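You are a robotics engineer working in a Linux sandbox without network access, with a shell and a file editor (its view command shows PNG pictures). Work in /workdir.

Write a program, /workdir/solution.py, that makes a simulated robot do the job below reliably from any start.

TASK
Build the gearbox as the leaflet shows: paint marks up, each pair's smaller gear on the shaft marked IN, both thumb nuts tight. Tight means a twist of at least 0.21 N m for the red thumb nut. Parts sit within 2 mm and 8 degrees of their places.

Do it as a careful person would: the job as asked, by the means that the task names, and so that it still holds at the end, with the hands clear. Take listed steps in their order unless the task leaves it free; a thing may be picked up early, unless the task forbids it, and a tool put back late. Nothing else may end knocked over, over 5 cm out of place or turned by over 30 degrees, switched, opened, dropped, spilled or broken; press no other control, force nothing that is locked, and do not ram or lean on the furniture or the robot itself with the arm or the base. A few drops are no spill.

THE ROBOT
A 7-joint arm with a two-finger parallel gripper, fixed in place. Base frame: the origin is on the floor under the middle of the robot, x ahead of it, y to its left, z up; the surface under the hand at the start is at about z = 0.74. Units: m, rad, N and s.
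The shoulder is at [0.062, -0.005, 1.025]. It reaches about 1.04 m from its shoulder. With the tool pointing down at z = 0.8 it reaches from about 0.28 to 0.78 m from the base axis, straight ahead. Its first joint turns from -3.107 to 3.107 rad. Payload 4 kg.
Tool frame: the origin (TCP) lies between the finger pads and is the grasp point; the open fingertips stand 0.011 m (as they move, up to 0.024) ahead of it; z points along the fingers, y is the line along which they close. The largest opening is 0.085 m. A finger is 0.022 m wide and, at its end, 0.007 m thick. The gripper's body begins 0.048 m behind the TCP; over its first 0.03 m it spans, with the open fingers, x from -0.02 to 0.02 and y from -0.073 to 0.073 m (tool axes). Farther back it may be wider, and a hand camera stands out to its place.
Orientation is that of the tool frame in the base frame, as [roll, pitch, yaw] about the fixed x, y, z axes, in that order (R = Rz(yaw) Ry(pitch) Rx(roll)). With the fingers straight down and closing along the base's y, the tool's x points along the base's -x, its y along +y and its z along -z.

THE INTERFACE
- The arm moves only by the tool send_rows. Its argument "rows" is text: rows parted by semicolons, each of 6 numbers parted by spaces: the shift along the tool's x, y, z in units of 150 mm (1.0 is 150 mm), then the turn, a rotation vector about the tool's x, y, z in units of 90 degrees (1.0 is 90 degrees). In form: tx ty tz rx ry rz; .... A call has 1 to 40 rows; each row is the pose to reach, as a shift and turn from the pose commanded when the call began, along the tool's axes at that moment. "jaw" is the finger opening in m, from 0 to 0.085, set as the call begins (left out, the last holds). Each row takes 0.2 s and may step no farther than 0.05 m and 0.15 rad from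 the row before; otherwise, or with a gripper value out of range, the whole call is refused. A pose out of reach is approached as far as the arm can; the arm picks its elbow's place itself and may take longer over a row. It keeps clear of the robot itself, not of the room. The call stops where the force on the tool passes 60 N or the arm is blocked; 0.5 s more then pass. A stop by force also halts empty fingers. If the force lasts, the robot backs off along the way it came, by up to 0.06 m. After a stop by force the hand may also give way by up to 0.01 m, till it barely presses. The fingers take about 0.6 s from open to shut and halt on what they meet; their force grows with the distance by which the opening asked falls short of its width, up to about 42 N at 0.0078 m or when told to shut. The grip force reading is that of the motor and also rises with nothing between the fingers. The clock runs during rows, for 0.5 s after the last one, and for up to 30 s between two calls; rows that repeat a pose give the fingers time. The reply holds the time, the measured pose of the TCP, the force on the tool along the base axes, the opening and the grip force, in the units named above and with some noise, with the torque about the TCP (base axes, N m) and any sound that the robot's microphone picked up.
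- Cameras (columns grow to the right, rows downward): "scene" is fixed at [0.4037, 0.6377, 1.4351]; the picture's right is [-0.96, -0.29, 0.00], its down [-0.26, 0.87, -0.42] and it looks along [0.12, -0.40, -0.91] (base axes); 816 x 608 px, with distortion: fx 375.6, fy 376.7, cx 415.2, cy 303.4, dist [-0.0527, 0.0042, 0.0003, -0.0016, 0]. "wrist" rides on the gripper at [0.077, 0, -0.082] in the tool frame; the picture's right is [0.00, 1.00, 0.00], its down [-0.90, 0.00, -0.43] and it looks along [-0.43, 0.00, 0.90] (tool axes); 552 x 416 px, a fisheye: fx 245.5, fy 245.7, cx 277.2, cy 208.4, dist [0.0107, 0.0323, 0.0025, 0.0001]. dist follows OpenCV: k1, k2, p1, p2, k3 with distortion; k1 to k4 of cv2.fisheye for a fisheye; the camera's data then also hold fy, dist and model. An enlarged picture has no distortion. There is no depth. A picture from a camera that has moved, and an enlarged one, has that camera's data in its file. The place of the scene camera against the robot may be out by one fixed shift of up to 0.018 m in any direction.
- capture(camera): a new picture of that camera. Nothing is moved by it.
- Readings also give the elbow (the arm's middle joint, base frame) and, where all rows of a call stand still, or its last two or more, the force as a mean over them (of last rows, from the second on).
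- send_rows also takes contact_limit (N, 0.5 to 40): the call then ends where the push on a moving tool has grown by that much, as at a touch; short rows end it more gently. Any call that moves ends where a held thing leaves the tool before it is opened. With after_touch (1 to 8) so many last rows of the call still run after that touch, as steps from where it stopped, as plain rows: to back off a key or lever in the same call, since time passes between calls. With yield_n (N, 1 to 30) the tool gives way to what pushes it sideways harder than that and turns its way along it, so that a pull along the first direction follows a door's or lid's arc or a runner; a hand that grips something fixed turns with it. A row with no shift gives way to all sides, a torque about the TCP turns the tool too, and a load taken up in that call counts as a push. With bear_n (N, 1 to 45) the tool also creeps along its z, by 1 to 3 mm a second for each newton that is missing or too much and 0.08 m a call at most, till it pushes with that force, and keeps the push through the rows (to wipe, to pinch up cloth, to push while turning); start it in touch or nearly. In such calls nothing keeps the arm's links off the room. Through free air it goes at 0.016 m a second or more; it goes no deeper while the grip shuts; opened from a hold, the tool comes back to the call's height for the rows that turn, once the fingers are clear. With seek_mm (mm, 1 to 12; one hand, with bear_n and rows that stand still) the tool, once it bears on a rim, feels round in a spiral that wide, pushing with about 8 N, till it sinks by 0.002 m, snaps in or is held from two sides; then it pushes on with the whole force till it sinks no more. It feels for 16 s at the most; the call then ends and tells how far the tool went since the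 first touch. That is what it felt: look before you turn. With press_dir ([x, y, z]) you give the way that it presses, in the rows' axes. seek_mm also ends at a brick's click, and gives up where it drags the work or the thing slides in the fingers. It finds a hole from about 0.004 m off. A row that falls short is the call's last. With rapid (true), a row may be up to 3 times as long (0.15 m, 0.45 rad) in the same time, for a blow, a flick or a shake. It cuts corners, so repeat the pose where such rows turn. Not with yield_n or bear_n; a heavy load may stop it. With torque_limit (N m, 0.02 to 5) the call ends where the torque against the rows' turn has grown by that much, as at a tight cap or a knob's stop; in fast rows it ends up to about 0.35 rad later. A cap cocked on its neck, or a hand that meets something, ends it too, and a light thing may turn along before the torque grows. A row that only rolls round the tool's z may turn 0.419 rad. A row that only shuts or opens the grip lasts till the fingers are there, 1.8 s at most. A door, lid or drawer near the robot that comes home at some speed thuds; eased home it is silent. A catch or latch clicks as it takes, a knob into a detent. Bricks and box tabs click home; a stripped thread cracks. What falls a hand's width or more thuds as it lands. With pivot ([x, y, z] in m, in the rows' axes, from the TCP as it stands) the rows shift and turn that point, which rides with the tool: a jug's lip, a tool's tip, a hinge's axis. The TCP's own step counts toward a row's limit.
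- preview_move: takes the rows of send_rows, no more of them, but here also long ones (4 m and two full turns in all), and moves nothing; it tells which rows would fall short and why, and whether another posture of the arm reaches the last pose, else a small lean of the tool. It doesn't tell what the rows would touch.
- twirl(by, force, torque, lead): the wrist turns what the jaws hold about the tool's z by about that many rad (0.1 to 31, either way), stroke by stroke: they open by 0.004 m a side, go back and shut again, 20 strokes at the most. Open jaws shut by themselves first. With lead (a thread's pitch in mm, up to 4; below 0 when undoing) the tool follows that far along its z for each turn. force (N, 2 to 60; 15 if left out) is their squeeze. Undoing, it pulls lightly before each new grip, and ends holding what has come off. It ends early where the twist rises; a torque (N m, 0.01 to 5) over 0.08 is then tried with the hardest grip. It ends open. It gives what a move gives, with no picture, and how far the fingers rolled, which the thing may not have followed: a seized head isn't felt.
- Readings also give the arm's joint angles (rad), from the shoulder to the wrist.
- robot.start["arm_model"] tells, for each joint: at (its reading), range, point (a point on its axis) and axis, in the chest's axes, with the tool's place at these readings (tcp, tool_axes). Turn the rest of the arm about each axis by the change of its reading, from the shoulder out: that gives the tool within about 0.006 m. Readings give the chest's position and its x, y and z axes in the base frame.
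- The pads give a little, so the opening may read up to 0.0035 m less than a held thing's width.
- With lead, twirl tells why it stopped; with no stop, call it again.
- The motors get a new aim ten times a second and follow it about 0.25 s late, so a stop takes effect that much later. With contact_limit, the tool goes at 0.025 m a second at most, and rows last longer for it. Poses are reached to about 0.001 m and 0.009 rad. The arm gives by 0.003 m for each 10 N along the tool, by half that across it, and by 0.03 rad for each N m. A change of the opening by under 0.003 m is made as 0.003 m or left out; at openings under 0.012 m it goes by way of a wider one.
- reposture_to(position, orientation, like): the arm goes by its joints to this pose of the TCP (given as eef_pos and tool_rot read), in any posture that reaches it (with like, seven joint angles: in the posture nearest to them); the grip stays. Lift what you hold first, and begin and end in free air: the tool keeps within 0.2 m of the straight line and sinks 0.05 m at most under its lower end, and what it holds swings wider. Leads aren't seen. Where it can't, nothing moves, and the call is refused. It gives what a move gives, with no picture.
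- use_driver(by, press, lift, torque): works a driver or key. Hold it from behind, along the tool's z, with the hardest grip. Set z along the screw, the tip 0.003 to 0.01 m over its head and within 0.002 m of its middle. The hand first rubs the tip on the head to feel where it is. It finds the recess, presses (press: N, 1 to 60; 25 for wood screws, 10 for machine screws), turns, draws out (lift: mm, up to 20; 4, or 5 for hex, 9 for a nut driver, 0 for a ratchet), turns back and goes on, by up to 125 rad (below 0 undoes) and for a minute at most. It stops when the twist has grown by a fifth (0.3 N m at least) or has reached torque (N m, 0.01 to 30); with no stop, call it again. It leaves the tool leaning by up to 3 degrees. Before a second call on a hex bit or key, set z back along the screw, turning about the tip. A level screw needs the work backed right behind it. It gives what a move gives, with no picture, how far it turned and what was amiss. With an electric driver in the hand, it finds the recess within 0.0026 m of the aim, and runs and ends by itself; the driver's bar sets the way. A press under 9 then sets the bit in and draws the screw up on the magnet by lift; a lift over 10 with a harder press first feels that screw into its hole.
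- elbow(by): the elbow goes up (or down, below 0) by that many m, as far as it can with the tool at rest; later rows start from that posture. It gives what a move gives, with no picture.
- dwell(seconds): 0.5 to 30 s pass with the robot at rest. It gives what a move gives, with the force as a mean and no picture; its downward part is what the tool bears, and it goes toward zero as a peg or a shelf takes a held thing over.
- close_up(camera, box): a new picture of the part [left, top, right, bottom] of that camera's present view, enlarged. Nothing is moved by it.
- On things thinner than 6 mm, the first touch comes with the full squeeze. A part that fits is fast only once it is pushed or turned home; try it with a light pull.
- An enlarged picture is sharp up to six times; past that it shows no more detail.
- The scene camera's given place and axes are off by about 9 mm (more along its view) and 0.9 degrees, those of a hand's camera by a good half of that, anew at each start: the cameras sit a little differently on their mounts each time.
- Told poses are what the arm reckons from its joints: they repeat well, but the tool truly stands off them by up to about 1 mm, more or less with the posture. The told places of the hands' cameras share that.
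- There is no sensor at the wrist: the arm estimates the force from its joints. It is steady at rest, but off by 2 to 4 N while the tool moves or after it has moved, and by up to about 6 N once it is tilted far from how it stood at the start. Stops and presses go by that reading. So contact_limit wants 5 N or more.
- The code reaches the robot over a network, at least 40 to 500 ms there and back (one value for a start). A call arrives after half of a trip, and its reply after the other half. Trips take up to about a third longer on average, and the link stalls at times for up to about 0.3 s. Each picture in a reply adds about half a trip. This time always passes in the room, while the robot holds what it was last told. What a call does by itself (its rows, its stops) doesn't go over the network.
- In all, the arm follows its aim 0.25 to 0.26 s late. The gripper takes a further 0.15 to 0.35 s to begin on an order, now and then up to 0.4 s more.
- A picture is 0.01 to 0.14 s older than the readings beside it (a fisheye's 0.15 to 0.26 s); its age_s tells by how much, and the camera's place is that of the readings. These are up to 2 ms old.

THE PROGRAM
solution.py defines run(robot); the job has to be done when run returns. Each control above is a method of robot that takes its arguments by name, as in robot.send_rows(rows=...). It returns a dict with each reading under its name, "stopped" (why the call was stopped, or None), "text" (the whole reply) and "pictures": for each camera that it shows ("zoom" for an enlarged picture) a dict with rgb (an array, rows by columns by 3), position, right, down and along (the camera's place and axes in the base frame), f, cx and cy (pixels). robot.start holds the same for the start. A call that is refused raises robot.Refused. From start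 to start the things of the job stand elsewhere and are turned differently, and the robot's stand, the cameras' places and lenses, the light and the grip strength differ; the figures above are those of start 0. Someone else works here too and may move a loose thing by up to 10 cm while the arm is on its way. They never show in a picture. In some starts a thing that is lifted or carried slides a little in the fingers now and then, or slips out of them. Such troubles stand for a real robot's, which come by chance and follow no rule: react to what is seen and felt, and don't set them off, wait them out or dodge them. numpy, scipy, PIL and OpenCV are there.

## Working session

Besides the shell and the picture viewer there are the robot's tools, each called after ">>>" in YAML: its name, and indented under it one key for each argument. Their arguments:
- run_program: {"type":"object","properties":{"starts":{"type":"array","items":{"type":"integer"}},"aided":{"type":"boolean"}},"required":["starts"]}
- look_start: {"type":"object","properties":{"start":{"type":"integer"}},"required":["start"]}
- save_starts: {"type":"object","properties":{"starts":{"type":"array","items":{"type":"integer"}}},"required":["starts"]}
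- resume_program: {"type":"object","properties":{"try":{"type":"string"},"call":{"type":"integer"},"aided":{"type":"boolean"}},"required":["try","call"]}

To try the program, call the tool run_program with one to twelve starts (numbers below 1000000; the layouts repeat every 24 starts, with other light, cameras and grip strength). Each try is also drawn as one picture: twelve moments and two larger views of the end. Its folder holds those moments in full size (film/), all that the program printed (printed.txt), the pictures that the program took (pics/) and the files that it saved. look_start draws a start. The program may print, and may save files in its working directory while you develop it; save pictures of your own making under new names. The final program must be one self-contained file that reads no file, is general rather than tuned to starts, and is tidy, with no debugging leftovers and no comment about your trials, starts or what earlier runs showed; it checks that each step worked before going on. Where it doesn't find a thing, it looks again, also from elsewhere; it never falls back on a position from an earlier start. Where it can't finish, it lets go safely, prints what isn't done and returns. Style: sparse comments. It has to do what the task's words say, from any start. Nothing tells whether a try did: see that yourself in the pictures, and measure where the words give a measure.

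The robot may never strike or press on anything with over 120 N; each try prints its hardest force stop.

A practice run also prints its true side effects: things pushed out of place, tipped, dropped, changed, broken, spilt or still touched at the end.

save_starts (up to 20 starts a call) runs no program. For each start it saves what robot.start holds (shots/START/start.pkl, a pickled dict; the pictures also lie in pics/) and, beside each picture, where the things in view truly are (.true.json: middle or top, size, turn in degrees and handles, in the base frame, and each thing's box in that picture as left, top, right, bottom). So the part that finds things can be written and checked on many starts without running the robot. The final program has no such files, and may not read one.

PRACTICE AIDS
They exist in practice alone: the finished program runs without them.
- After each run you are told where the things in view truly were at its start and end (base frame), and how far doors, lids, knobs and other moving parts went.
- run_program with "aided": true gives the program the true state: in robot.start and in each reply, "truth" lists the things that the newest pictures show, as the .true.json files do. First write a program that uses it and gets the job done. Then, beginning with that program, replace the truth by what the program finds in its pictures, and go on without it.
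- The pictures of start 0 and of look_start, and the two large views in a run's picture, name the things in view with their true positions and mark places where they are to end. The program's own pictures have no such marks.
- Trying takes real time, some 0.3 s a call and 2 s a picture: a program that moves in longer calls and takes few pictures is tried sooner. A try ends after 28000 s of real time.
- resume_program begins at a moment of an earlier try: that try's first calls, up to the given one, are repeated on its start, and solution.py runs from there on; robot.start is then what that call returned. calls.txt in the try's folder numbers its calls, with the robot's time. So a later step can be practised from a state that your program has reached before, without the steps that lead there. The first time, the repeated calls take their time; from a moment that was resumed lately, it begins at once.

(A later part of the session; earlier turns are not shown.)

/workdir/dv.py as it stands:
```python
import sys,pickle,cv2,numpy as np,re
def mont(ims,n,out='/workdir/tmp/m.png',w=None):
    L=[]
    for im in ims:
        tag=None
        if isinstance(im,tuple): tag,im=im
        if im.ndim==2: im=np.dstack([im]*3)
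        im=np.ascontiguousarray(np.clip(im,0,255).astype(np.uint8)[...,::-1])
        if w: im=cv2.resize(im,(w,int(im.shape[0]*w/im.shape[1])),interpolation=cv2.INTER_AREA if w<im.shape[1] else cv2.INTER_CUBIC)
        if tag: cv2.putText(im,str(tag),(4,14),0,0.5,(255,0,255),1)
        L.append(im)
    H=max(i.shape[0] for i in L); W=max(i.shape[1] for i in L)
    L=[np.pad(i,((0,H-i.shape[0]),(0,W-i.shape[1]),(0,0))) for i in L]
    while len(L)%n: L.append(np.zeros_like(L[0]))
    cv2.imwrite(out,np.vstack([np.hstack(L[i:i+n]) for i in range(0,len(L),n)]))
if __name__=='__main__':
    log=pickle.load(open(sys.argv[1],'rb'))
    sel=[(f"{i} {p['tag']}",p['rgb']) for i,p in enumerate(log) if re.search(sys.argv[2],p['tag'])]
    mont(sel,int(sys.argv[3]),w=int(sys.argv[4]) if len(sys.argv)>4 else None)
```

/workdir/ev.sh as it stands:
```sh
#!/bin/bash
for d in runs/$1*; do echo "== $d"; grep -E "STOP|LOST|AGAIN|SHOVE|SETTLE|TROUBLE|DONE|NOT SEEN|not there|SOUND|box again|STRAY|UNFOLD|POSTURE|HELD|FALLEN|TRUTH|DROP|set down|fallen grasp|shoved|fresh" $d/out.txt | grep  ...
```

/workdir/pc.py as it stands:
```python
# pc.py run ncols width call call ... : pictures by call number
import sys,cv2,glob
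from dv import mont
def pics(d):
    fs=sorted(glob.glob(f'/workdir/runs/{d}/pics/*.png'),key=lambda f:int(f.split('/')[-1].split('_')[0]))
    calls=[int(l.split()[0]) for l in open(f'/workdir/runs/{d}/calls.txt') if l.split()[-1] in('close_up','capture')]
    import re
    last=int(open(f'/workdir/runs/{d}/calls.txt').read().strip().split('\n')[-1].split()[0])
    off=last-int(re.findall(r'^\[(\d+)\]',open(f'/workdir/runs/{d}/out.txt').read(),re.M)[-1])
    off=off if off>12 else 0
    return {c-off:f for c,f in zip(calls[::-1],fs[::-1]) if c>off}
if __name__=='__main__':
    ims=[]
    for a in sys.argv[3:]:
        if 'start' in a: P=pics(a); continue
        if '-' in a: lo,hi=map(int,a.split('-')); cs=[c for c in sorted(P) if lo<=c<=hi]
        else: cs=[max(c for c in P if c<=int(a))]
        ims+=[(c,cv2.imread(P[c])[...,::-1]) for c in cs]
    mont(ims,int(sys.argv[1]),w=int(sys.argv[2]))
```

```bash
cd /workdir; ./ev.sh 028 | grep -v " seat " | sed 's/  */ /g' | cut -c1-150 | grep -vE "fresh|LOST"
```

```text
== runs/028_start10
[54] DROP at 4 12
[66] FALLEN bronze bush [0.4666 0.2406 0.758 ] 0.7108 [ 0.4666 0.2352 0.7458 0.1047 -0.0212 0.9943] [ 68.1 -102.4 -7.4]
[67] TRUTH [([0.468, 0.235, 0.744], 0), ([0.573, 0.184, 0.748], 0)]
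[75] DROP at 2 10
[87] FALLEN bronze bush [0.4456 0.2796 0.758 ] 0.7475 [ 0.4461 0.2759 0.746 0.0834 -0.0548 0.995 ] [ 27.1 -82.6 -7.2]
[88] TRUTH [([0.448, 0.276, 0.744], 0), ([0.573, 0.184, 0.748], 0)]
[96] DROP at 15 21
[114] FALLEN bronze bush [0.4261 0.2646 0.758 ] 0.7204 [ 0.4253 0.2595 0.7457 0.1129 -0.0221 0.9934] [ 20.5 -108.3 -7.5]
[115] TRUTH [([0.427, 0.259, 0.744], 180), ([0.573, 0.184, 0.748], 0)]
[197] DROP at 2 14
[209] FALLEN large yellow gear [0.293 0.4229 0.758 ] 0.6138 [ 0.2964 0.4174 0.7573 -0.1561 0.1116 0.9814] [-177.8 -61.2 4. ]
[210] TRUTH [([0.298, 0.418, 0.755], 13)]
[210] fallen grasp 1.45 80 0 0.063
[216] set down 0.1897 [ 0.3666 0.3039 -1.4645] 0.0531 [0.072, 0.833, -0.646, 1.92, 0.51, 0.576, 1.239] stopped in row 10: the force on the tool change
[226] FALLEN large yellow gear [0.3927 0.2536 0.758 ] 0.6513 [ 0.3954 0.2552 0.7483 -0.008 -0.0331 0.9994] [ -0.5 -129.8 -4.9]
[227] TRUTH [([0.397, 0.255, 0.746], 0)]
[235] DROP at 3 10
[236] SOUND heard: thud
[247] FALLEN large yellow gear [0.4226 0.2821 0.758 ] 0.668 [ 0.4222 0.2796 0.7473 -0.0083 0.0049 1. ] [ 5.9 -94.2 -5.9]
[248] TRUTH [([0.423, 0.279, 0.746], 0)]
[256] STOP send_rows stopped in row 4: the held thing left the tool
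[266] FALLEN large yellow gear [0.4196 0.2826 0.758 ] 0.6745 [ 0.418 0.2788 0.7471 0.0056 -0.0175 0.9998] [ 3. -97.4 -6.1]
[267] TRUTH [([0.419, 0.279, 0.746], 0)]
[275] DROP at 8 13
[293] FALLEN large yellow gear [0.3951 0.2706 0.758 ] 0.6678 [ 0.3929 0.2667 0.7476 -0.0032 -0.0051 1. ] [ -9.6 -122.2 -5.6]
[294] TRUTH [([0.394, 0.267, 0.746], 0)]
[302] DROP at 1 9
[314] FALLEN large yellow gear [0.3971 0.2716 0.758 ] 0.6634 [ 0.3949 0.267 0.7475 -0.0058 0.0109 0.9999] [ -8.2 -120.8 -5.7]
[315] TRUTH [([0.396, 0.267, 0.746], 0)]
[369] DROP at 7 19
[383] FALLEN small blue gear [0.3221 0.3651 0.758 ] 0.6303 [ 0.3195 0.3656 0.7478 0.0127 -0.0188 0.9997] [-127.9 -88.3 -5.5]
[384] TRUTH [([0.321, 0.366, 0.746], 0)]
[392] DROP at 6 10
[408] DROP at 11 17
[409] SOUND heard: thud
[426] FALLEN large blue gear [0.4101 0.3076 0.758 ] 0.5954 [ 0.4118 0.3069 0.7543 -0.1268 -0.1721 0.9769] [-19. -78.8 1.1]
[427] TRUTH [([0.413, 0.307, 0.752], 18)]
[427] fallen grasp 2.006 10 0.6 0.0558
[433] set down 0.3848 [-0.5007 0.0206 -0.8556] 0.046 [-0.113, 0.93, -0.773, 1.871, 0.379, 0.635, 1.461] stopped in row 10: the force on the tool chang
[440] POSTURE [2.011, -0.223, 1.854, 2.407, 0.023, 0.309, 0.518] 1.436
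[441] UNFOLD [2.011, -0.223, 1.854, 2.407, 0.023, 0.309, 0.518]
[446] FALLEN large blue gear [0.3927 0.2526 0.758 ] 0.657 [ 0.3955 0.2532 0.7481 0.0083 -0.0307 0.9995] [ 0.7 -131.4 -5.1]
[447] TRUTH [([0.397, 0.254, 0.746], 0)]
[455] DROP at 2 11
[467] FALLEN large blue gear [0.4166 0.2686 0.758 ] 0.6673 [ 0.4154 0.2654 0.7473 -0.0038 -0.0047 1. ] [ 9.1 -109.7 -6. ]
[468] TRUTH [([0.417, 0.266, 0.746], 0)]
[476] DROP at 3 13
[488] FALLEN large blue gear [0.4321 0.2851 0.758 ] 0.6644 [ 0.4331 0.2832 0.7473 -0.0411 0.002 0.9992] [ 12.4 -84.7 -5.9]
[489] TRUTH [([0.434, 0.283, 0.746], 0)]
[497] STOP send_rows stopped in row 25: the held thing left the tool
[499] UNFOLD [0.012, 1.103, -1.093, 1.037, 0.351, 1.48, 1.658]
[516] FALLEN large blue gear [0.6226 0.3881 0.758 ] 0.6611 [ 0.6255 0.3926 0.747 -0.0339 -0.0325 0.9989] [ 98.6 119.1 -6.2]
[517] TRUTH [([0.627, 0.392, 0.746], 0)]
[553] DROP at 15 21
[571] FALLEN white gear [0.4366 0.2731 0.758 ] 0.6307 [ 0.4372 0.2692 0.7471 0.034 -0.0129 0.9993] [ 24. -93.3 -6.1]
[572] TRUTH [([0.438, 0.269, 0.746], 0), ([0.46, 0.37, 0.827], 0)]
[580] DROP at 13 17
[598] FALLEN white gear [0.5156 0.2891 0.758 ] 0.6218 [ 0.5111 0.2829 0.7712 -0.0286 -0.0024 -0.9996] [ 74.4 -37.6 18. ]
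[599] TRUTH [([0.512, 0.283, 0.77], 180), ([0.46, 0.37, 0.827], 0)]
[599] fallen grasp 0.593 35 1 0.0522
[605] set down -2.13 [-0.3804 0.2846 0.9696] 0.0428 [1.454, 0.955, 0.52, 1.777, 0.295, 0.813, 0.915] stopped in row 10: the force on the tool changed 
[612] POSTURE [2.016, -0.276, 1.813, 2.393, 0.234, 0.319, 0.29] 1.431
[613] UNFOLD [2.016, -0.276, 1.813, 2.393, 0.234, 0.319, 0.29]
[618] FALLEN white gear [0.3987 0.2526 0.758 ] 0.3348 [ 0.3982 0.2498 0.7625 0.6213 -0.7835 -0.012 ] [ 4.9 -132.5 9.3]
[626] FALLEN white gear [0.3966 0.2526 0.758 ] 0.3381 [ 0.3987 0.2503 0.7633 0.6167 -0.7867 -0.0288] [ 5.1 -131.7 10. ]
[632] FALLEN white gear [0.4486 0.3036 0.758 ] 0.4349 [0.4523 0.312 0.7568 0.5329 0.8077 0.2523] [ 10. -50.2 3.5]
[633] TRUTH [([0.4, 0.25, 0.761], 90), ([0.46, 0.37, 0.827], 0)]
[633] SHOVE white gear [0.4523 0.312 0.7568 0.5329 0.8077 0.2523] [-0.0156 -0.0156 0. ] 0.45
[636] shoved [-15.7 -15.2 -31.3] [1.1 0.7 0.9] None
[642] POSTURE [1.977, -0.281, 1.763, 2.405, 0.293, 0.318, 0.227] 1.431
[643] UNFOLD [1.977, -0.281, 1.763, 2.405, 0.293, 0.318, 0.227]
[648] FALLEN white gear [0.3951 0.2526 0.758 ] 0.3282 [ 0.3982 0.2493 0.7638 0.6052 -0.7959 0.0193] [ 5.2 -132.9 10.5]
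[658] FALLEN white gear [0.3987 0.2531 0.758 ] 0.3262 [ 0.3975 0.2521 0.7611 -0.6133 0.7896 0.0181] [ 2.9 -131. 7.9]
[681] TRUTH [([0.4, 0.25, 0.761], 90), ([0.46, 0.37, 0.827], 0)]
[724] UNFOLD [0.187, -0.707, -0.445, 2.204, -0.456, 1.527, 1.108]
[729] TROUBLE no white gear was found
== runs/028_start13
[1] POSTURE [2.234, -0.74, 1.436, 1.585, 0.735, 1.651, 2.37] 1.34
[2] POSTURE [2.651, -0.463, 2.386, 1.346, 0.312, 1.459, -0.227] 1.403
[53] DROP at 7 13
[54] SOUND heard: thud
[71] FALLEN bronze bush [0.4289 0.1621 0.758 ] 0.7214 [0.4256 0.1578 0.748 0.0892 0.0346 0.9954] [ 15.8 -176.8 -6.1]
[72] TRUTH [([0.597, 0.067, 0.748], 0), ([0.426, 0.158, 0.744], 0)]
[80] DROP at 7 11
[81] SOUND heard: thud
[98] FALLEN bronze bush [0.5309 0.2736 0.758 ] 0.7737 [0.5314 0.2742 0.7697 0.0316 0.0213 0.9993] [ 1. -20.3 15.7]
[99] TRUTH [([0.597, 0.067, 0.748], 0), ([0.532, 0.275, 0.768], 180)]
[99] fallen grasp 4.793 10 0.9 0.029
[105] set down 0.9368 [ 0.3 -0.2 -2.7] 0.0189 [-0.654, 1.496, -1.182, 1.583, 0.443, 1.009, 1.67] None
[107] UNFOLD [-0.665, 1.429, -1.222, 1.6, 0.401, 1.037, 1.637]
[108] POSTURE [-0.691, 1.061, -1.492, 1.422, 0.131, 1.381, 1.428] 1.236
[118] FALLEN bronze bush [0.4454 0.1979 0.758 ] 0.7446 [0.4494 0.1998 0.7476 0.0859 0.0217 0.9961] [ 0.7 -131. -6.5]
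[119] TRUTH [([0.597, 0.067, 0.748], 0), ([0.45, 0.201, 0.744], 180)]
[127] DROP at 2 9
[139] FALLEN bronze bush [0.4714 0.2261 0.758 ] 0.7347 [ 0.468 0.2233 0.7463 0.1092 -0.0425 0.9931] [ -4.1 -101.4 -7.8]
[140] TRUTH [([0.597, 0.067, 0.748], 0), ([0.469, 0.224, 0.744], 180)]
[148] DROP at 1 9
[160] FALLEN bronze bush [0.4749 0.2396 0.758 ] 0.7619 [0.4721 0.2371 0.7467 0.093 0.0353 0.995 ] [-11.5 -89. -7.4]
[161] TRUTH [([0.597, 0.067, 0.748], 0), ([0.473, 0.238, 0.744], 180)]
[169] DROP at 4 11
[170] SOUND heard: thud
[187] FALLEN bronze bush [0.4229 0.2236 0.758 ] 0.7456 [0.4194 0.2214 0.7469 0.1244 0.02 0.992 ] [ -35.4 -138.6 -7.2]
[188] TRUTH [([0.597, 0.067, 0.748], 0), ([0.42, 0.222, 0.744], 180)]
[206] AGAIN bronze bush
[210] not there bronze bush [0.5976 0.0668 0.751 ]
[222] DROP at 5 11
[223] SOUND heard: thud
[240] FALLEN bronze bush [0.4929 0.1796 0.758 ] 0.7581 [ 0.492 0.1747 0.7459 0.0829 -0.0423 0.9957] [ 48. -116.4 -8.2]
[241] TRUTH [([0.492, 0.175, 0.744], 180), ([0.532, 0.303, 0.768], 180)]
[249] DROP at 1 9
[261] FALLEN bronze bush [0.4989 0.1881 0.758 ] 0.7418 [ 0.4983 0.1836 0.7466 0.0824 -0.0373 0.9959] [ 45.6 -105.8 -7.5]
[262] TRUTH [([0.499, 0.184, 0.744], 180), ([0.532, 0.303, 0.768], 180)]
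[270] DROP at 3 9
[271] SOUND heard: thud
[288] FALLEN bronze bush [0.4979 0.2211 0.758 ] 0.7738 [ 0.4976 0.2185 0.7465 0.082 -0.0069 0.9966] [ 19.4 -82.8 -7.6]
[289] TRUTH [([0.498, 0.219, 0.744], 180), ([0.532, 0.303, 0.768], 180)]
[339] DROP at 10 18
[351] FALLEN small yellow gear [0.4199 0.2976 0.758 ] 0.7175 [ 0.4179 0.2971 0.7483 -0.0465 -0.0362 0.9983] [-92.4 -88.8 -5.8]
[352] TRUTH [([0.418, 0.298, 0.746], 0)]
[360] DROP at 10 15
[378] FALLEN small yellow gear [0.5134 0.2886 0.758 ] 0.621 [ 0.5092 0.2828 0.7721 0.0924 -0.0113 -0.9957] [-20.4 -30.9 18. ]
[379] TRUTH [([0.509, 0.284, 0.77], 180)]
[379] fallen grasp 2.534 5 0.81 0.0414
[385] set down -2.394 [ 0.3 -0.3 -2. ] 0.0317 [1.101, 0.939, 0.262, 1.707, 0.538, 0.916, 0.714] None
[395] FALLEN small yellow gear [0.4454 0.1954 0.758 ] 0.375 [ 0.4453 0.1945 0.7599 0.4464 -0.8942 0.0347] [ 1.9 -137.6 5.8]
[400] POSTURE [1.934, -0.265, 1.901, 2.374, 0.183, 0.316, 0.33] 1.432
[401] UNFOLD [1.934, -0.265, 1.901, 2.374, 0.183, 0.316, 0.33]
[406] FALLEN small yellow gear [0.4449 0.1961 0.758 ] 0.3733 [ 0.4449 0.194 0.7574 0.467 -0.8843 -0.0022] [ 1.9 -138.2 3.3]
[430] FALLEN small yellow gear [0.1462 0.4573 0.758 ] 0.2668 [ 0.1298 0.474 0.749 0.7435 0.6652 -0.0691] [-417.2 -182.5 -5.1]
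[437] TRUTH [([0.446, 0.196, 0.756], 90)]
[481] TROUBLE no small yellow gear was found
```

```bash
cd /workdir; grep -E "^\[(49[0-9])\]" runs/028_start10/out.txt | cut -c1-220; grep -h -B1 FALLEN runs/028_start1*/out.txt | grep fresh | cut -c1-60 | tr '\n' ' '; grep -h watch runs/028_start1*/out.txt | cut -c1-70 | sed -n '1p;4p;8p;12p;14p;17p'; python3 pc.py 5 320 028_start10 612-632
```

```text
[491] grasp large blue gear [0.4321 0.2832 0.754 ] 1.706 15 0.57 0.0558
[493]  fit [0.433  0.2829 0.7541] [-0.007  -0.0486 -0.    ] 0.7448
[495]  down [ 0.4607 -0.2774  0.4043] None [ 1.6  0.3 -0.3]
[496]  shut 0.0456 37.6 [0.6 0.3 0.8]
[496]  route [62, 63, 63, 63, 60, 61, 61, 62, 62, 62, 61, 61, 60, 59, 93, 95, 114, 143, 171, 171, 171, 170, 164]
[497] STOP send_rows stopped in row 25: the held thing left the tool; the commanded pose is now the measured one
[498] LOST large blue gear [0.4941 0.3432 0.903 ] [ 24.3   0.  149.8] 0.038
[499] UNFOLD [0.012, 1.103, -1.093, 1.037, 0.351, 1.48, 1.658]
[60]  fresh [0.5026] [81]  fresh [0.4763] [108]  fresh [0.4529] [203]  fresh [0.2378] [220]  fresh [0.3372] [241]  fresh [0.3074] [260]  fresh [0.3094] [287]  fresh [0.2982] [308]  fresh [0.2961] [377]  fresh [0.2907] [420]  fresh [0.2748] [461]  fresh [0.37] [482]  fresh [0.3726] [510]  fresh [0.3852] [565]  fresh [0.3018] [592]  fresh [0.2287] [620]  fresh [0.2061 0.0606] [652]  fresh [0.1857 0.1418] [65]  fresh [0.4459] [92]  fresh [0.3924] [112]  fresh [0.4551] [133]  fresh [0.464] [154]  fresh [0.4585] [181]  fresh [0.3729] [234]  fresh [0.4969] [255]  fresh [0.5097] [282]  fresh [0.4892] [345]  fresh [0.4224] [372]  fresh [0.2858] [389]  fresh [0.308] [424]  fresh [0.0825] [44]  watch [-0.2984 -0.1582  0.    ] -0.0002881 0.7831
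[161]  watch [-0.3424 -0.4361  0.    ] -0.000377 0.753
[345]  watch [-0.2889  0.1328  0.    ] -0.001212 0.7651
[545]  watch [-0.2465 -0.294   0.    ] 1.604e-05 0.7169
[202]  watch [-0.6125 -0.3138  0.    ] 0.0004255 0.8072
[331]  watch [-0.264  -0.0843  0.    ] -0.0005175 0.8193
```

View /workdir/tmp/m.png

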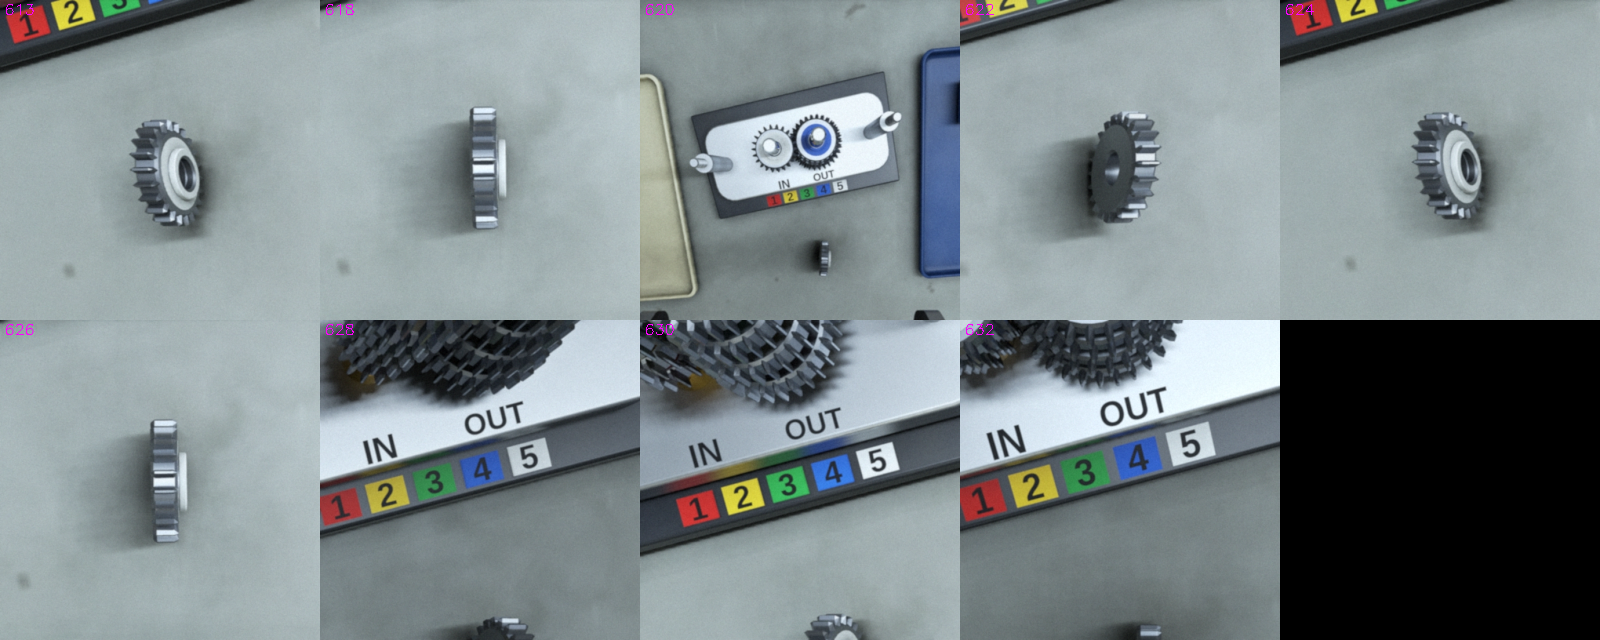

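```bash
cd /workdir && wc -l src/*.py && cat src/a_core.py
```

```text
  427 src/a_core.py
   83 src/b_gearbox.py
  188 src/c_rings.py
  128 src/c_strays.py
  721 src/d_job.py
   34 src/t_drop.py
   28 src/t_fall.py
   24 src/t_h.py
   30 src/t_slip.py
   36 src/t_survey.py
   17 src/t_x.py
   33 src/z_debug.py
 1749 total
"""Builds the gearbox: bushes, five gear pairs, spacers, bearing plate, bearings, thumb nuts."""
import math
from dataclasses import dataclass, field
from itertools import combinations, product

import cv2
import numpy as np
from scipy.ndimage import maximum_filter, uniform_filter1d
from scipy.optimize import least_squares
from scipy.spatial.transform import Rotation

MM = 0.001
X, Y, Z = np.eye(3)
TABLE = 0.74
SAFE = 0.925
SHOULDER = np.array([0.06, 0.0, 1.025])
WRIST_TO_TCP = 0.31
NEAREST_WRIST, ARM_SPAN = 0.29, 0.715
PALM = np.array([[x, 0, z] for x, z in ((-20, -48), (20, -48), (-38, -78), (38, -78))]) * MM
CAMERA_AT = np.array([0.077, 0.0, -0.0821])
CAMERA_AXES = np.array([[0, -0.9028, -0.43], [1, 0, 0], [0, -0.43, 0.9028]])


class Trouble(Exception):
    """A step that could not be done."""


# ---------------------------------------------------------------- geometry

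def turn(vector):
    return Rotation.from_rotvec(vector).as_matrix()


def turn_of(matrix):
    return Rotation.from_matrix(matrix).as_rotvec()


def wrap(angle):
    return (angle + math.pi) % math.tau - math.pi


def toward(angle):
    return np.stack([np.cos(angle), np.sin(angle), np.zeros_like(angle)], -1)


def at_height(point, z):
    return np.array([point[0], point[1], z])


def apart(a, b):
    return math.hypot(a[0] - b[0], a[1] - b[1])


def azimuth(point):
    return math.atan2(point[1] - SHOULDER[1], point[0] - SHOULDER[0])


def pointing_down(heading):
    """Tool axes with the fingers down and the camera's side toward the heading."""
    return turn(heading * Z) @ np.diag([1.0, -1.0, -1.0])


def tip_length(opening):
    """How far the fingertips stand ahead of the TCP."""
    return np.interp(opening, [0.02, 0.04, 0.06, 0.085], [0.0242, 0.0225, 0.0187, 0.011])


def distance_to_hand(points, opening):
    """From the nearest of these points in the tool's frame; all but the fingertips are given some room."""
    jaw, tip = opening / 2 / MM, tip_length(opening) / MM
    blocks = np.array([[-11, 11, jaw, jaw + 7, -5, tip], [-17, 17, 0, jaw + 18, -25, -5], [-24, 24, 0, jaw + 40, -48, -25],
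                       [-26, 26, 0, 78, -78, -48], [-48, 48, 0, 56, -310, -78], [0, 110, 0, 36, -130, -56]]) * MM
    points = np.c_[points[:, 0], np.abs(points[:, 1]), points[:, 2]][:, None]
    return np.linalg.norm(points - np.clip(points, blocks[:, ::2], blocks[:, 1::2]), axis=2).min()


def stretch(point, axes):
    return np.linalg.norm(point - WRIST_TO_TCP * axes[:, 2] - SHOULDER)


@dataclass(eq=False)
class Pose:
    p: np.ndarray
    R: np.ndarray

    def __call__(self, local):
        return self.p + np.asarray(local) @ self.R.T

    def __matmul__(self, other):
        return Pose(self(other.p), self.R @ other.R)

    def local(self, point):
        return (point - self.p) @ self.R

    def inverse(self):
        return Pose(-self.p @ self.R, self.R.T)

    def nudged(self, change):
        return Pose(self(change[:3]), self.R @ turn(change[3:6]))

    def moved(self, shift):
        return Pose(self.p + shift, self.R)

    def at(self, z):
        return Pose(at_height(self.p, z), self.R)

    @property
    def yaw(self):
        return math.atan2(self.R[1, 0], self.R[0, 0])

    @property
    def tilt(self):
        return math.acos(min(1.0, abs(self.R[2, 2])))


def level(point, yaw=0.0):
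    return Pose(np.array(point, float), turn(yaw * Z))


def plane_grid(pose, half_x, half_y, step):
    x, y = np.meshgrid(np.arange(-round(half_x / step), round(half_x / step) + 1) * step,
                       np.arange(-round(half_y / step), round(half_y / step) + 1) * step)
    return pose(np.stack([x, y, 0 * x], -1))


# ---------------------------------------------------------------- pictures

def fisheye_pixels(lens, q):
    r = np.hypot(q[..., 0], q[..., 1])
    angle = np.arctan2(r, q[..., 2])
    scale = angle * np.polyval([*lens['dist'][::-1], 1], angle * angle) / np.maximum(r, 1e-12)
    return np.stack([lens['cx'] + lens['f'] * scale * q[..., 0], lens['cy'] + lens['fy'] * scale * q[..., 1]], -1)


class View:
    """A picture of the hand camera, with the error of its mount taken out."""

    def __init__(self, picture, mount):
        self.lens = picture
        self.image = np.asarray(picture['rgb'], np.float32)
        axes = np.array([picture['right'], picture['down'], picture['along']]).T
        self.told = Pose(np.array(picture['position'], float), turn(turn_of(axes)))
        self.tool = self.told @ Pose(CAMERA_AT, turn(turn_of(CAMERA_AXES))).inverse()
        self.eye = self.told.nudged(mount)

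    def pixels(self, points):
        q = self.eye.local(points)
        if self.lens.get('model') == 'fisheye':
            return fisheye_pixels(self.lens, q)
        return q[..., :2] / np.maximum(q[..., 2:], MM) * self.lens['f'] + [self.lens['cx'], self.lens['cy']]

    def colours(self, points):
        uv = self.pixels(points).astype(np.float32)
        return cv2.remap(self.image, uv[..., 0], uv[..., 1], cv2.INTER_LINEAR, borderMode=cv2.BORDER_REPLICATE)

    def shows(self, points, border=4):
        uv = self.pixels(points)
        return ((uv > border) & (uv < np.array(self.image.shape[1::-1]) - 1 - border)).all(-1)


def tones(colours):
    """Colours on a scale on which an edge counts about the same in light and in shade."""
    return np.sqrt(colours + 10)


def circle(radius, z=0.0, x=0.0, count=48):
    """Outline points as rows of place, normal and tangent."""
    normal = toward(np.arange(count) * math.tau / count)
    return np.stack([[x, 0, z] + radius * normal, normal, np.cross(Z, normal)], 1)


def segment(a, b, normal, count):
    along = np.subtract(b, a) / math.dist(a, b)
    return np.stack([np.linspace(a, b, count), np.tile(normal, (count, 1)), np.tile(along, (count, 1))], 1)


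def rectangle(half_x, half_y, corner, counts, centre=(0, 0, 0)):
    sides = []
    for s in (-1, 1):
        sides.append(segment(centre + s * half_y * Y - (half_x - corner) * X,
                             centre + s * half_y * Y + (half_x - corner) * X, s * Y, counts[0]))
        sides.append(segment(centre + s * half_x * X - (half_y - corner) * Y,
                             centre + s * half_x * X + (half_y - corner) * Y, s * X, counts[1]))
    return np.concatenate(sides)


def flanks(x, radius, low, high, eye, count):
    """The two side lines of an upright rod as seen from the eye."""
    bearing = math.atan2(eye[1], eye[0] - x)
    spread = math.acos(min(1.0, radius / math.hypot(eye[0] - x, eye[1])))
    return np.concatenate([segment(x * X + radius * n + low * Z, x * X + radius * n + high * Z, n, count)
                           for n in toward(np.array([bearing - spread, bearing + spread]))])


class Edges:
    """The picture's edges that lie within reach of an outline."""

    def __init__(self, view, pose, outline, reach):
        steps = np.linspace(-reach, reach, 21)
        place, normal, tangent = outline.transpose(1, 0, 2)
        across = tones(view.colours(pose(place[:, None] + normal[:, None] * steps[:, None])))
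        across = cv2.GaussianBlur(across, (5, 1), 0.8)
        slope = np.linalg.norm(across[:, 2:] - across[:, :-2], axis=2)
        peak = np.clip(slope.argmax(1), 1, slope.shape[1] - 2)
        a, b, c = (slope[np.arange(len(peak)), peak + k] for k in (-1, 0, 1))
        shift = np.clip(0.5 * (a - c) / np.minimum(a - 2 * b + c, -1e-6), -1, 1)
        edge = pose(place + normal * ((peak + 1 + shift) * reach / 10 - reach)[:, None])
        good = (b >= a) & (b >= c) & (b > 0.15) & view.shows(edge)
        along = view.pixels(edge + 0.1 * MM * tangent @ pose.R.T) - view.pixels(edge)
        along /= np.maximum(np.linalg.norm(along, axis=1, keepdims=True), 1e-9)
        self.view, self.size = view, len(outline)
        self.place, self.uv = place[good], view.pixels(edge)[good]
        self.normal = along[good, ::-1] * [1, -1]

    def misfit(self, pose):
        return ((self.view.pixels(pose(self.place)) - self.uv) * self.normal).sum(1)

    def share(self, pose, tolerance=1.0):
        return np.count_nonzero(np.abs(self.misfit(pose)) < tolerance) / self.size


def contrast(view, places, normals, tangents, gap):
    """How plainly edges run along outlines; the arrays have the shape (outlines, points, 3)."""
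    across, along = (np.linalg.norm(tones(view.colours(places + gap * way)) - tones(view.colours(places - gap * way)),
                                    axis=-1) for way in (normals, tangents))
    return ((across ** 2 - along ** 2) / (across ** 2 + along ** 2 + 0.5) * view.shows(places)).mean(-1)


def clearest(views, poses, outline, gap, doubts=0.0):
    """The pose, out of those given, in which the outline lies best on edges, and its contrast."""
    axes = np.array([pose.R.T for pose in poses])
    places = np.array([pose.p for pose in poses])[:, None] + outline[:, 0] @ axes
    scores = np.mean([contrast(view, places, outline[:, 1] @ axes, outline[:, 2] @ axes, gap) for view in views], 0)
    best = (scores - doubts).argmax()
    return poses[best], scores[best]


def shifted(pose, half, step):
    return [Pose(place, pose.R) for place in plane_grid(pose, half, half, step).reshape(-1, 3)]


def edge_map(view, ground):
    """Between 0 and 1 for each point of a grid of half millimetres: how plain an edge lies there."""
    image = cv2.GaussianBlur(tones(view.colours(ground)), (0, 0), 1.2)
    return np.tanh(np.hypot(cv2.Sobel(image, -1, 1, 0), cv2.Sobel(image, -1, 0, 1)).max(2) / 4) ** 2


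def slid(view, point, z):
    """The point moved along its line of sight to the height z."""
    return view.eye.p + (point - view.eye.p) * (z - view.eye.p[2]) / (point[2] - view.eye.p[2])


def solve(misfit, count):
    return least_squares(misfit, np.zeros(count), loss='cauchy', f_scale=0.7, x_scale=MM, max_nfev=15).x


def fit(views, pose, outline, reaches, slack):
    """Fits an outline to pictures. Slack is the give of the pose along and about its own axes."""
    slack = np.array(slack, float)
    free = np.eye(6)[slack > 0]
    for reach in reaches:
        found = [Edges(view, pose, outline(view, pose) if callable(outline) else outline, reach) for view in views]

        def misfit(change):
            moved = pose.nudged(change @ free)
            return np.concatenate([e.misfit(moved) for e in found] + [change / slack[slack > 0]])

        pose = pose.nudged(solve(misfit, len(free)) @ free)
    return pose, found


def share_of(found, pose, tolerance=1.0):
    return np.mean([edges.share(pose, tolerance) for edges in found])


# ---------------------------------------------------------------- the arm

def reachable(pose):
    """The pose, leant outward as far as the arm needs to reach it."""
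    hinge = np.cross(toward(azimuth(pose.p)), Z)
    for angle in np.arange(0, 1.2, 0.01):
        axes = turn(angle * hinge) @ pose.R
        if stretch(pose.p, axes) <= ARM_SPAN:
            break
    return Pose(pose.p, axes)


def swing_and_lean(pose):
    """How far the hand is turned from facing outward, and the turn that leans it."""
    hinge = np.cross(-Z, pose.R[:, 2])
    lean = hinge * pose.tilt / max(np.linalg.norm(hinge), 1e-9)
    return wrap(Pose(pose.p, turn(-lean) @ pose.R).yaw - azimuth(pose.p)), lean


def straight(start, goal, step):
    spin = turn_of(start.R.T @ goal.R)
    count = max(1, math.ceil(max(math.dist(goal.p, start.p) / step, np.linalg.norm(spin) / 0.141)))
    return [Pose(start.p + (goal.p - start.p) * t, start.R @ turn(spin * t)) for t in np.arange(1, count + 1) / count]


def sweep(start, goal, by=(), step=0.035):
    """Poses on the way by these points; the hand turns as its last joint allows and leans where reach needs it."""
    swing, lean = zip(swing_and_lean(start), swing_and_lean(goal))
    corners = np.array([start.p, *by, goal.p])
    gone = np.r_[0, np.cumsum(np.linalg.norm(np.diff(corners, axis=0), axis=1))]
    for count in range(max(1, math.ceil(gone[-1] / step)), 400):
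        poses = [start]
        for t in np.arange(1, count) / count:
            p = np.array([np.interp(t * gone[-1], gone, values) for values in corners.T])
            heading = azimuth(p) + swing[0] + (swing[1] - swing[0]) * t
            poses.append(reachable(Pose(p, turn(lean[0] + (lean[1] - lean[0]) * t) @ pointing_down(heading))))
        poses.append(goal)
        if all(np.linalg.norm(a.R - b.R) < 0.14 * math.sqrt(2) for a, b in zip(poses, poses[1:])):
            break
    return poses[1:]


def vantage(point, height, aside, back):
    """The tool's pose with the camera over the point, but so far to the left and toward the robot."""
    out = toward(azimuth(point))
    axes = pointing_down(azimuth(point)) @ turn((0.2 + math.atan2(back, height)) * Y)
    place = at_height(point, TABLE + height) - axes @ CAMERA_AT + aside * np.cross(Z, out) - back * out
    while stretch(place, axes) > ARM_SPAN:
        place = place - 0.01 * out
        axes = axes @ turn(0.03 * Y)
    return Pose(place, axes)


class Arm:
    def __init__(self, robot):
        self.robot = robot
        self.lens = robot.start['pictures']['wrist']
        self.mount = np.zeros(6)
        self.read(robot.start)
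        self.aim = self.pose

    def read(self, reply):
        self.reply = reply
        self.pose = Pose(np.array(reply['eef_pos'], float), Rotation.from_euler('xyz', reply['tool_rot']).as_matrix())
        self.opening = reply['opening']
        self.force = np.array(reply['contact_force'], float)
        return reply

    def special(self, name, **options):
        reply = self.read(getattr(self.robot, name)(**options))
        self.aim = self.pose
        return reply

    def send(self, poses, **options):
        """Runs through the poses; tells whether it got to the end."""
        for first in range(0, len(poses), 40):
            batch = poses[first:first + 40]
            rows = [np.r_[self.aim.local(q.p) / 0.15, turn_of(self.aim.R.T @ q.R) / (math.pi / 2)] for q in batch]
            text = '; '.join(' '.join(f'{value:.5f}' for value in row) for row in rows)
            self.read(self.robot.send_rows(rows=text, **options))
            error = np.r_[batch[-1].local(self.pose.p), turn_of(batch[-1].R.T @ self.pose.R)]
            if self.reply['stopped'] or np.linalg.norm(error[:3]) > 6 * MM:
                self.aim = self.pose
                return False
            # The commanded pose is not told, so its estimate is drawn toward the measured one.
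            self.aim = batch[-1].nudged(0.3 * error)
        return True

    def line(self, goal, step=0.03, **options):
        return self.send(straight(self.aim, goal, step), **options)

    def rise(self, height, **options):
        """Goes straight up to that height, leaning as far as reach needs it."""
        return self.aim.p[2] > height - MM or self.send(sweep(self.aim, reachable(self.aim.at(height))), **options)

    def unfold(self):
        """Brings the arm into a posture with the elbow up and the wrist untwisted."""
        self.rise(1.06)
        bearing = azimuth(self.aim.p)
        place = at_height(SHOULDER + 0.47 * toward(bearing), 1.06)
        self.send(sweep(self.aim, Pose(place, pointing_down(bearing))))
        self.special('reposture_to', position=list(place), orientation=[math.pi, 0, bearing],
                     like=[bearing, 0.37, 0, 1.4, 0, 1.35, 0])

    def over(self, goal, height=SAFE, **options):
        """Goes to the goal by way of a height at which the hand is clear of everything."""
        twisted = abs(self.reply['joint angles'][2]) > 1.0
        for _ in range(2):
            if twisted:
                trace('UNFOLD', self.reply['joint angles'])
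                self.unfold()
                height = max(height, SAFE)
            corners = [self.aim] + [reachable(pose.at(max(height, pose.p[2]))) for pose in (self.aim, goal)] + [goal]
            done = self.send([pose for a, b in zip(corners, corners[1:]) for pose in sweep(a, b)] + [goal], **options)
            twisted = math.dist(self.pose.p, goal.p) > 0.02 and not self.reply['stopped']
            if not twisted:
                break
        return done

    def wait(self, rows=1, **options):
        return self.send([self.aim] * rows, **options)

    def holds(self, width):
        return -4 * MM < self.opening - width < 1.3 * MM

    def lower(self, tool):
        """Takes the open fingers down round a thing; tells whether nothing was in their way."""
        self.line(tool.moved(0.018 * Z))
        self.line(tool, 4 * MM, contact_limit=8)
        trace(' down', (self.pose.p - tool.p) / MM, self.reply['stopped'] and 'stop', self.force)
        return self.pose.p[2] < tool.p[2] + 2.2 * MM

    def roll(self, angle):
        count = max(1, math.ceil(abs(angle) / 0.14))
        return self.send([self.aim.nudged([0, 0, 0, 0, 0, angle * (k + 1) / count]) for k in range(count)])

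    def zoom(self, points, margin=0.0):
        """An enlarged picture that holds the points and the margin round them."""
        eye = (self.pose @ Pose(CAMERA_AT, CAMERA_AXES)).nudged(self.mount)
        around = np.atleast_2d(points)[:, None] + margin * np.r_[eye.R.T[:2], -eye.R.T[:2]]
        uv = fisheye_pixels(self.lens, eye.local(around.reshape(-1, 3)))
        size = np.array(self.lens['rgb'].shape[1::-1])
        half = np.clip(np.ptp(uv, axis=0).max() / 2, 46, 175)
        middle = np.clip((uv.min(0) + uv.max(0)) / 2, half, size - half)
        box = [int(value) for value in (*(middle - half), *(middle + half))]
        return View(self.robot.close_up(camera='wrist', box=box)['pictures']['zoom'], self.mount)

    def look_down(self, point, height, radius, aside=0.0, back=0.0, **options):
        """A picture of the table round the point, from about that height over it."""
        pose = vantage(point, height, aside, back)
        self.over(pose, max(SAFE, pose.p[2]), **options)
        return self.zoom(point, radius)
```

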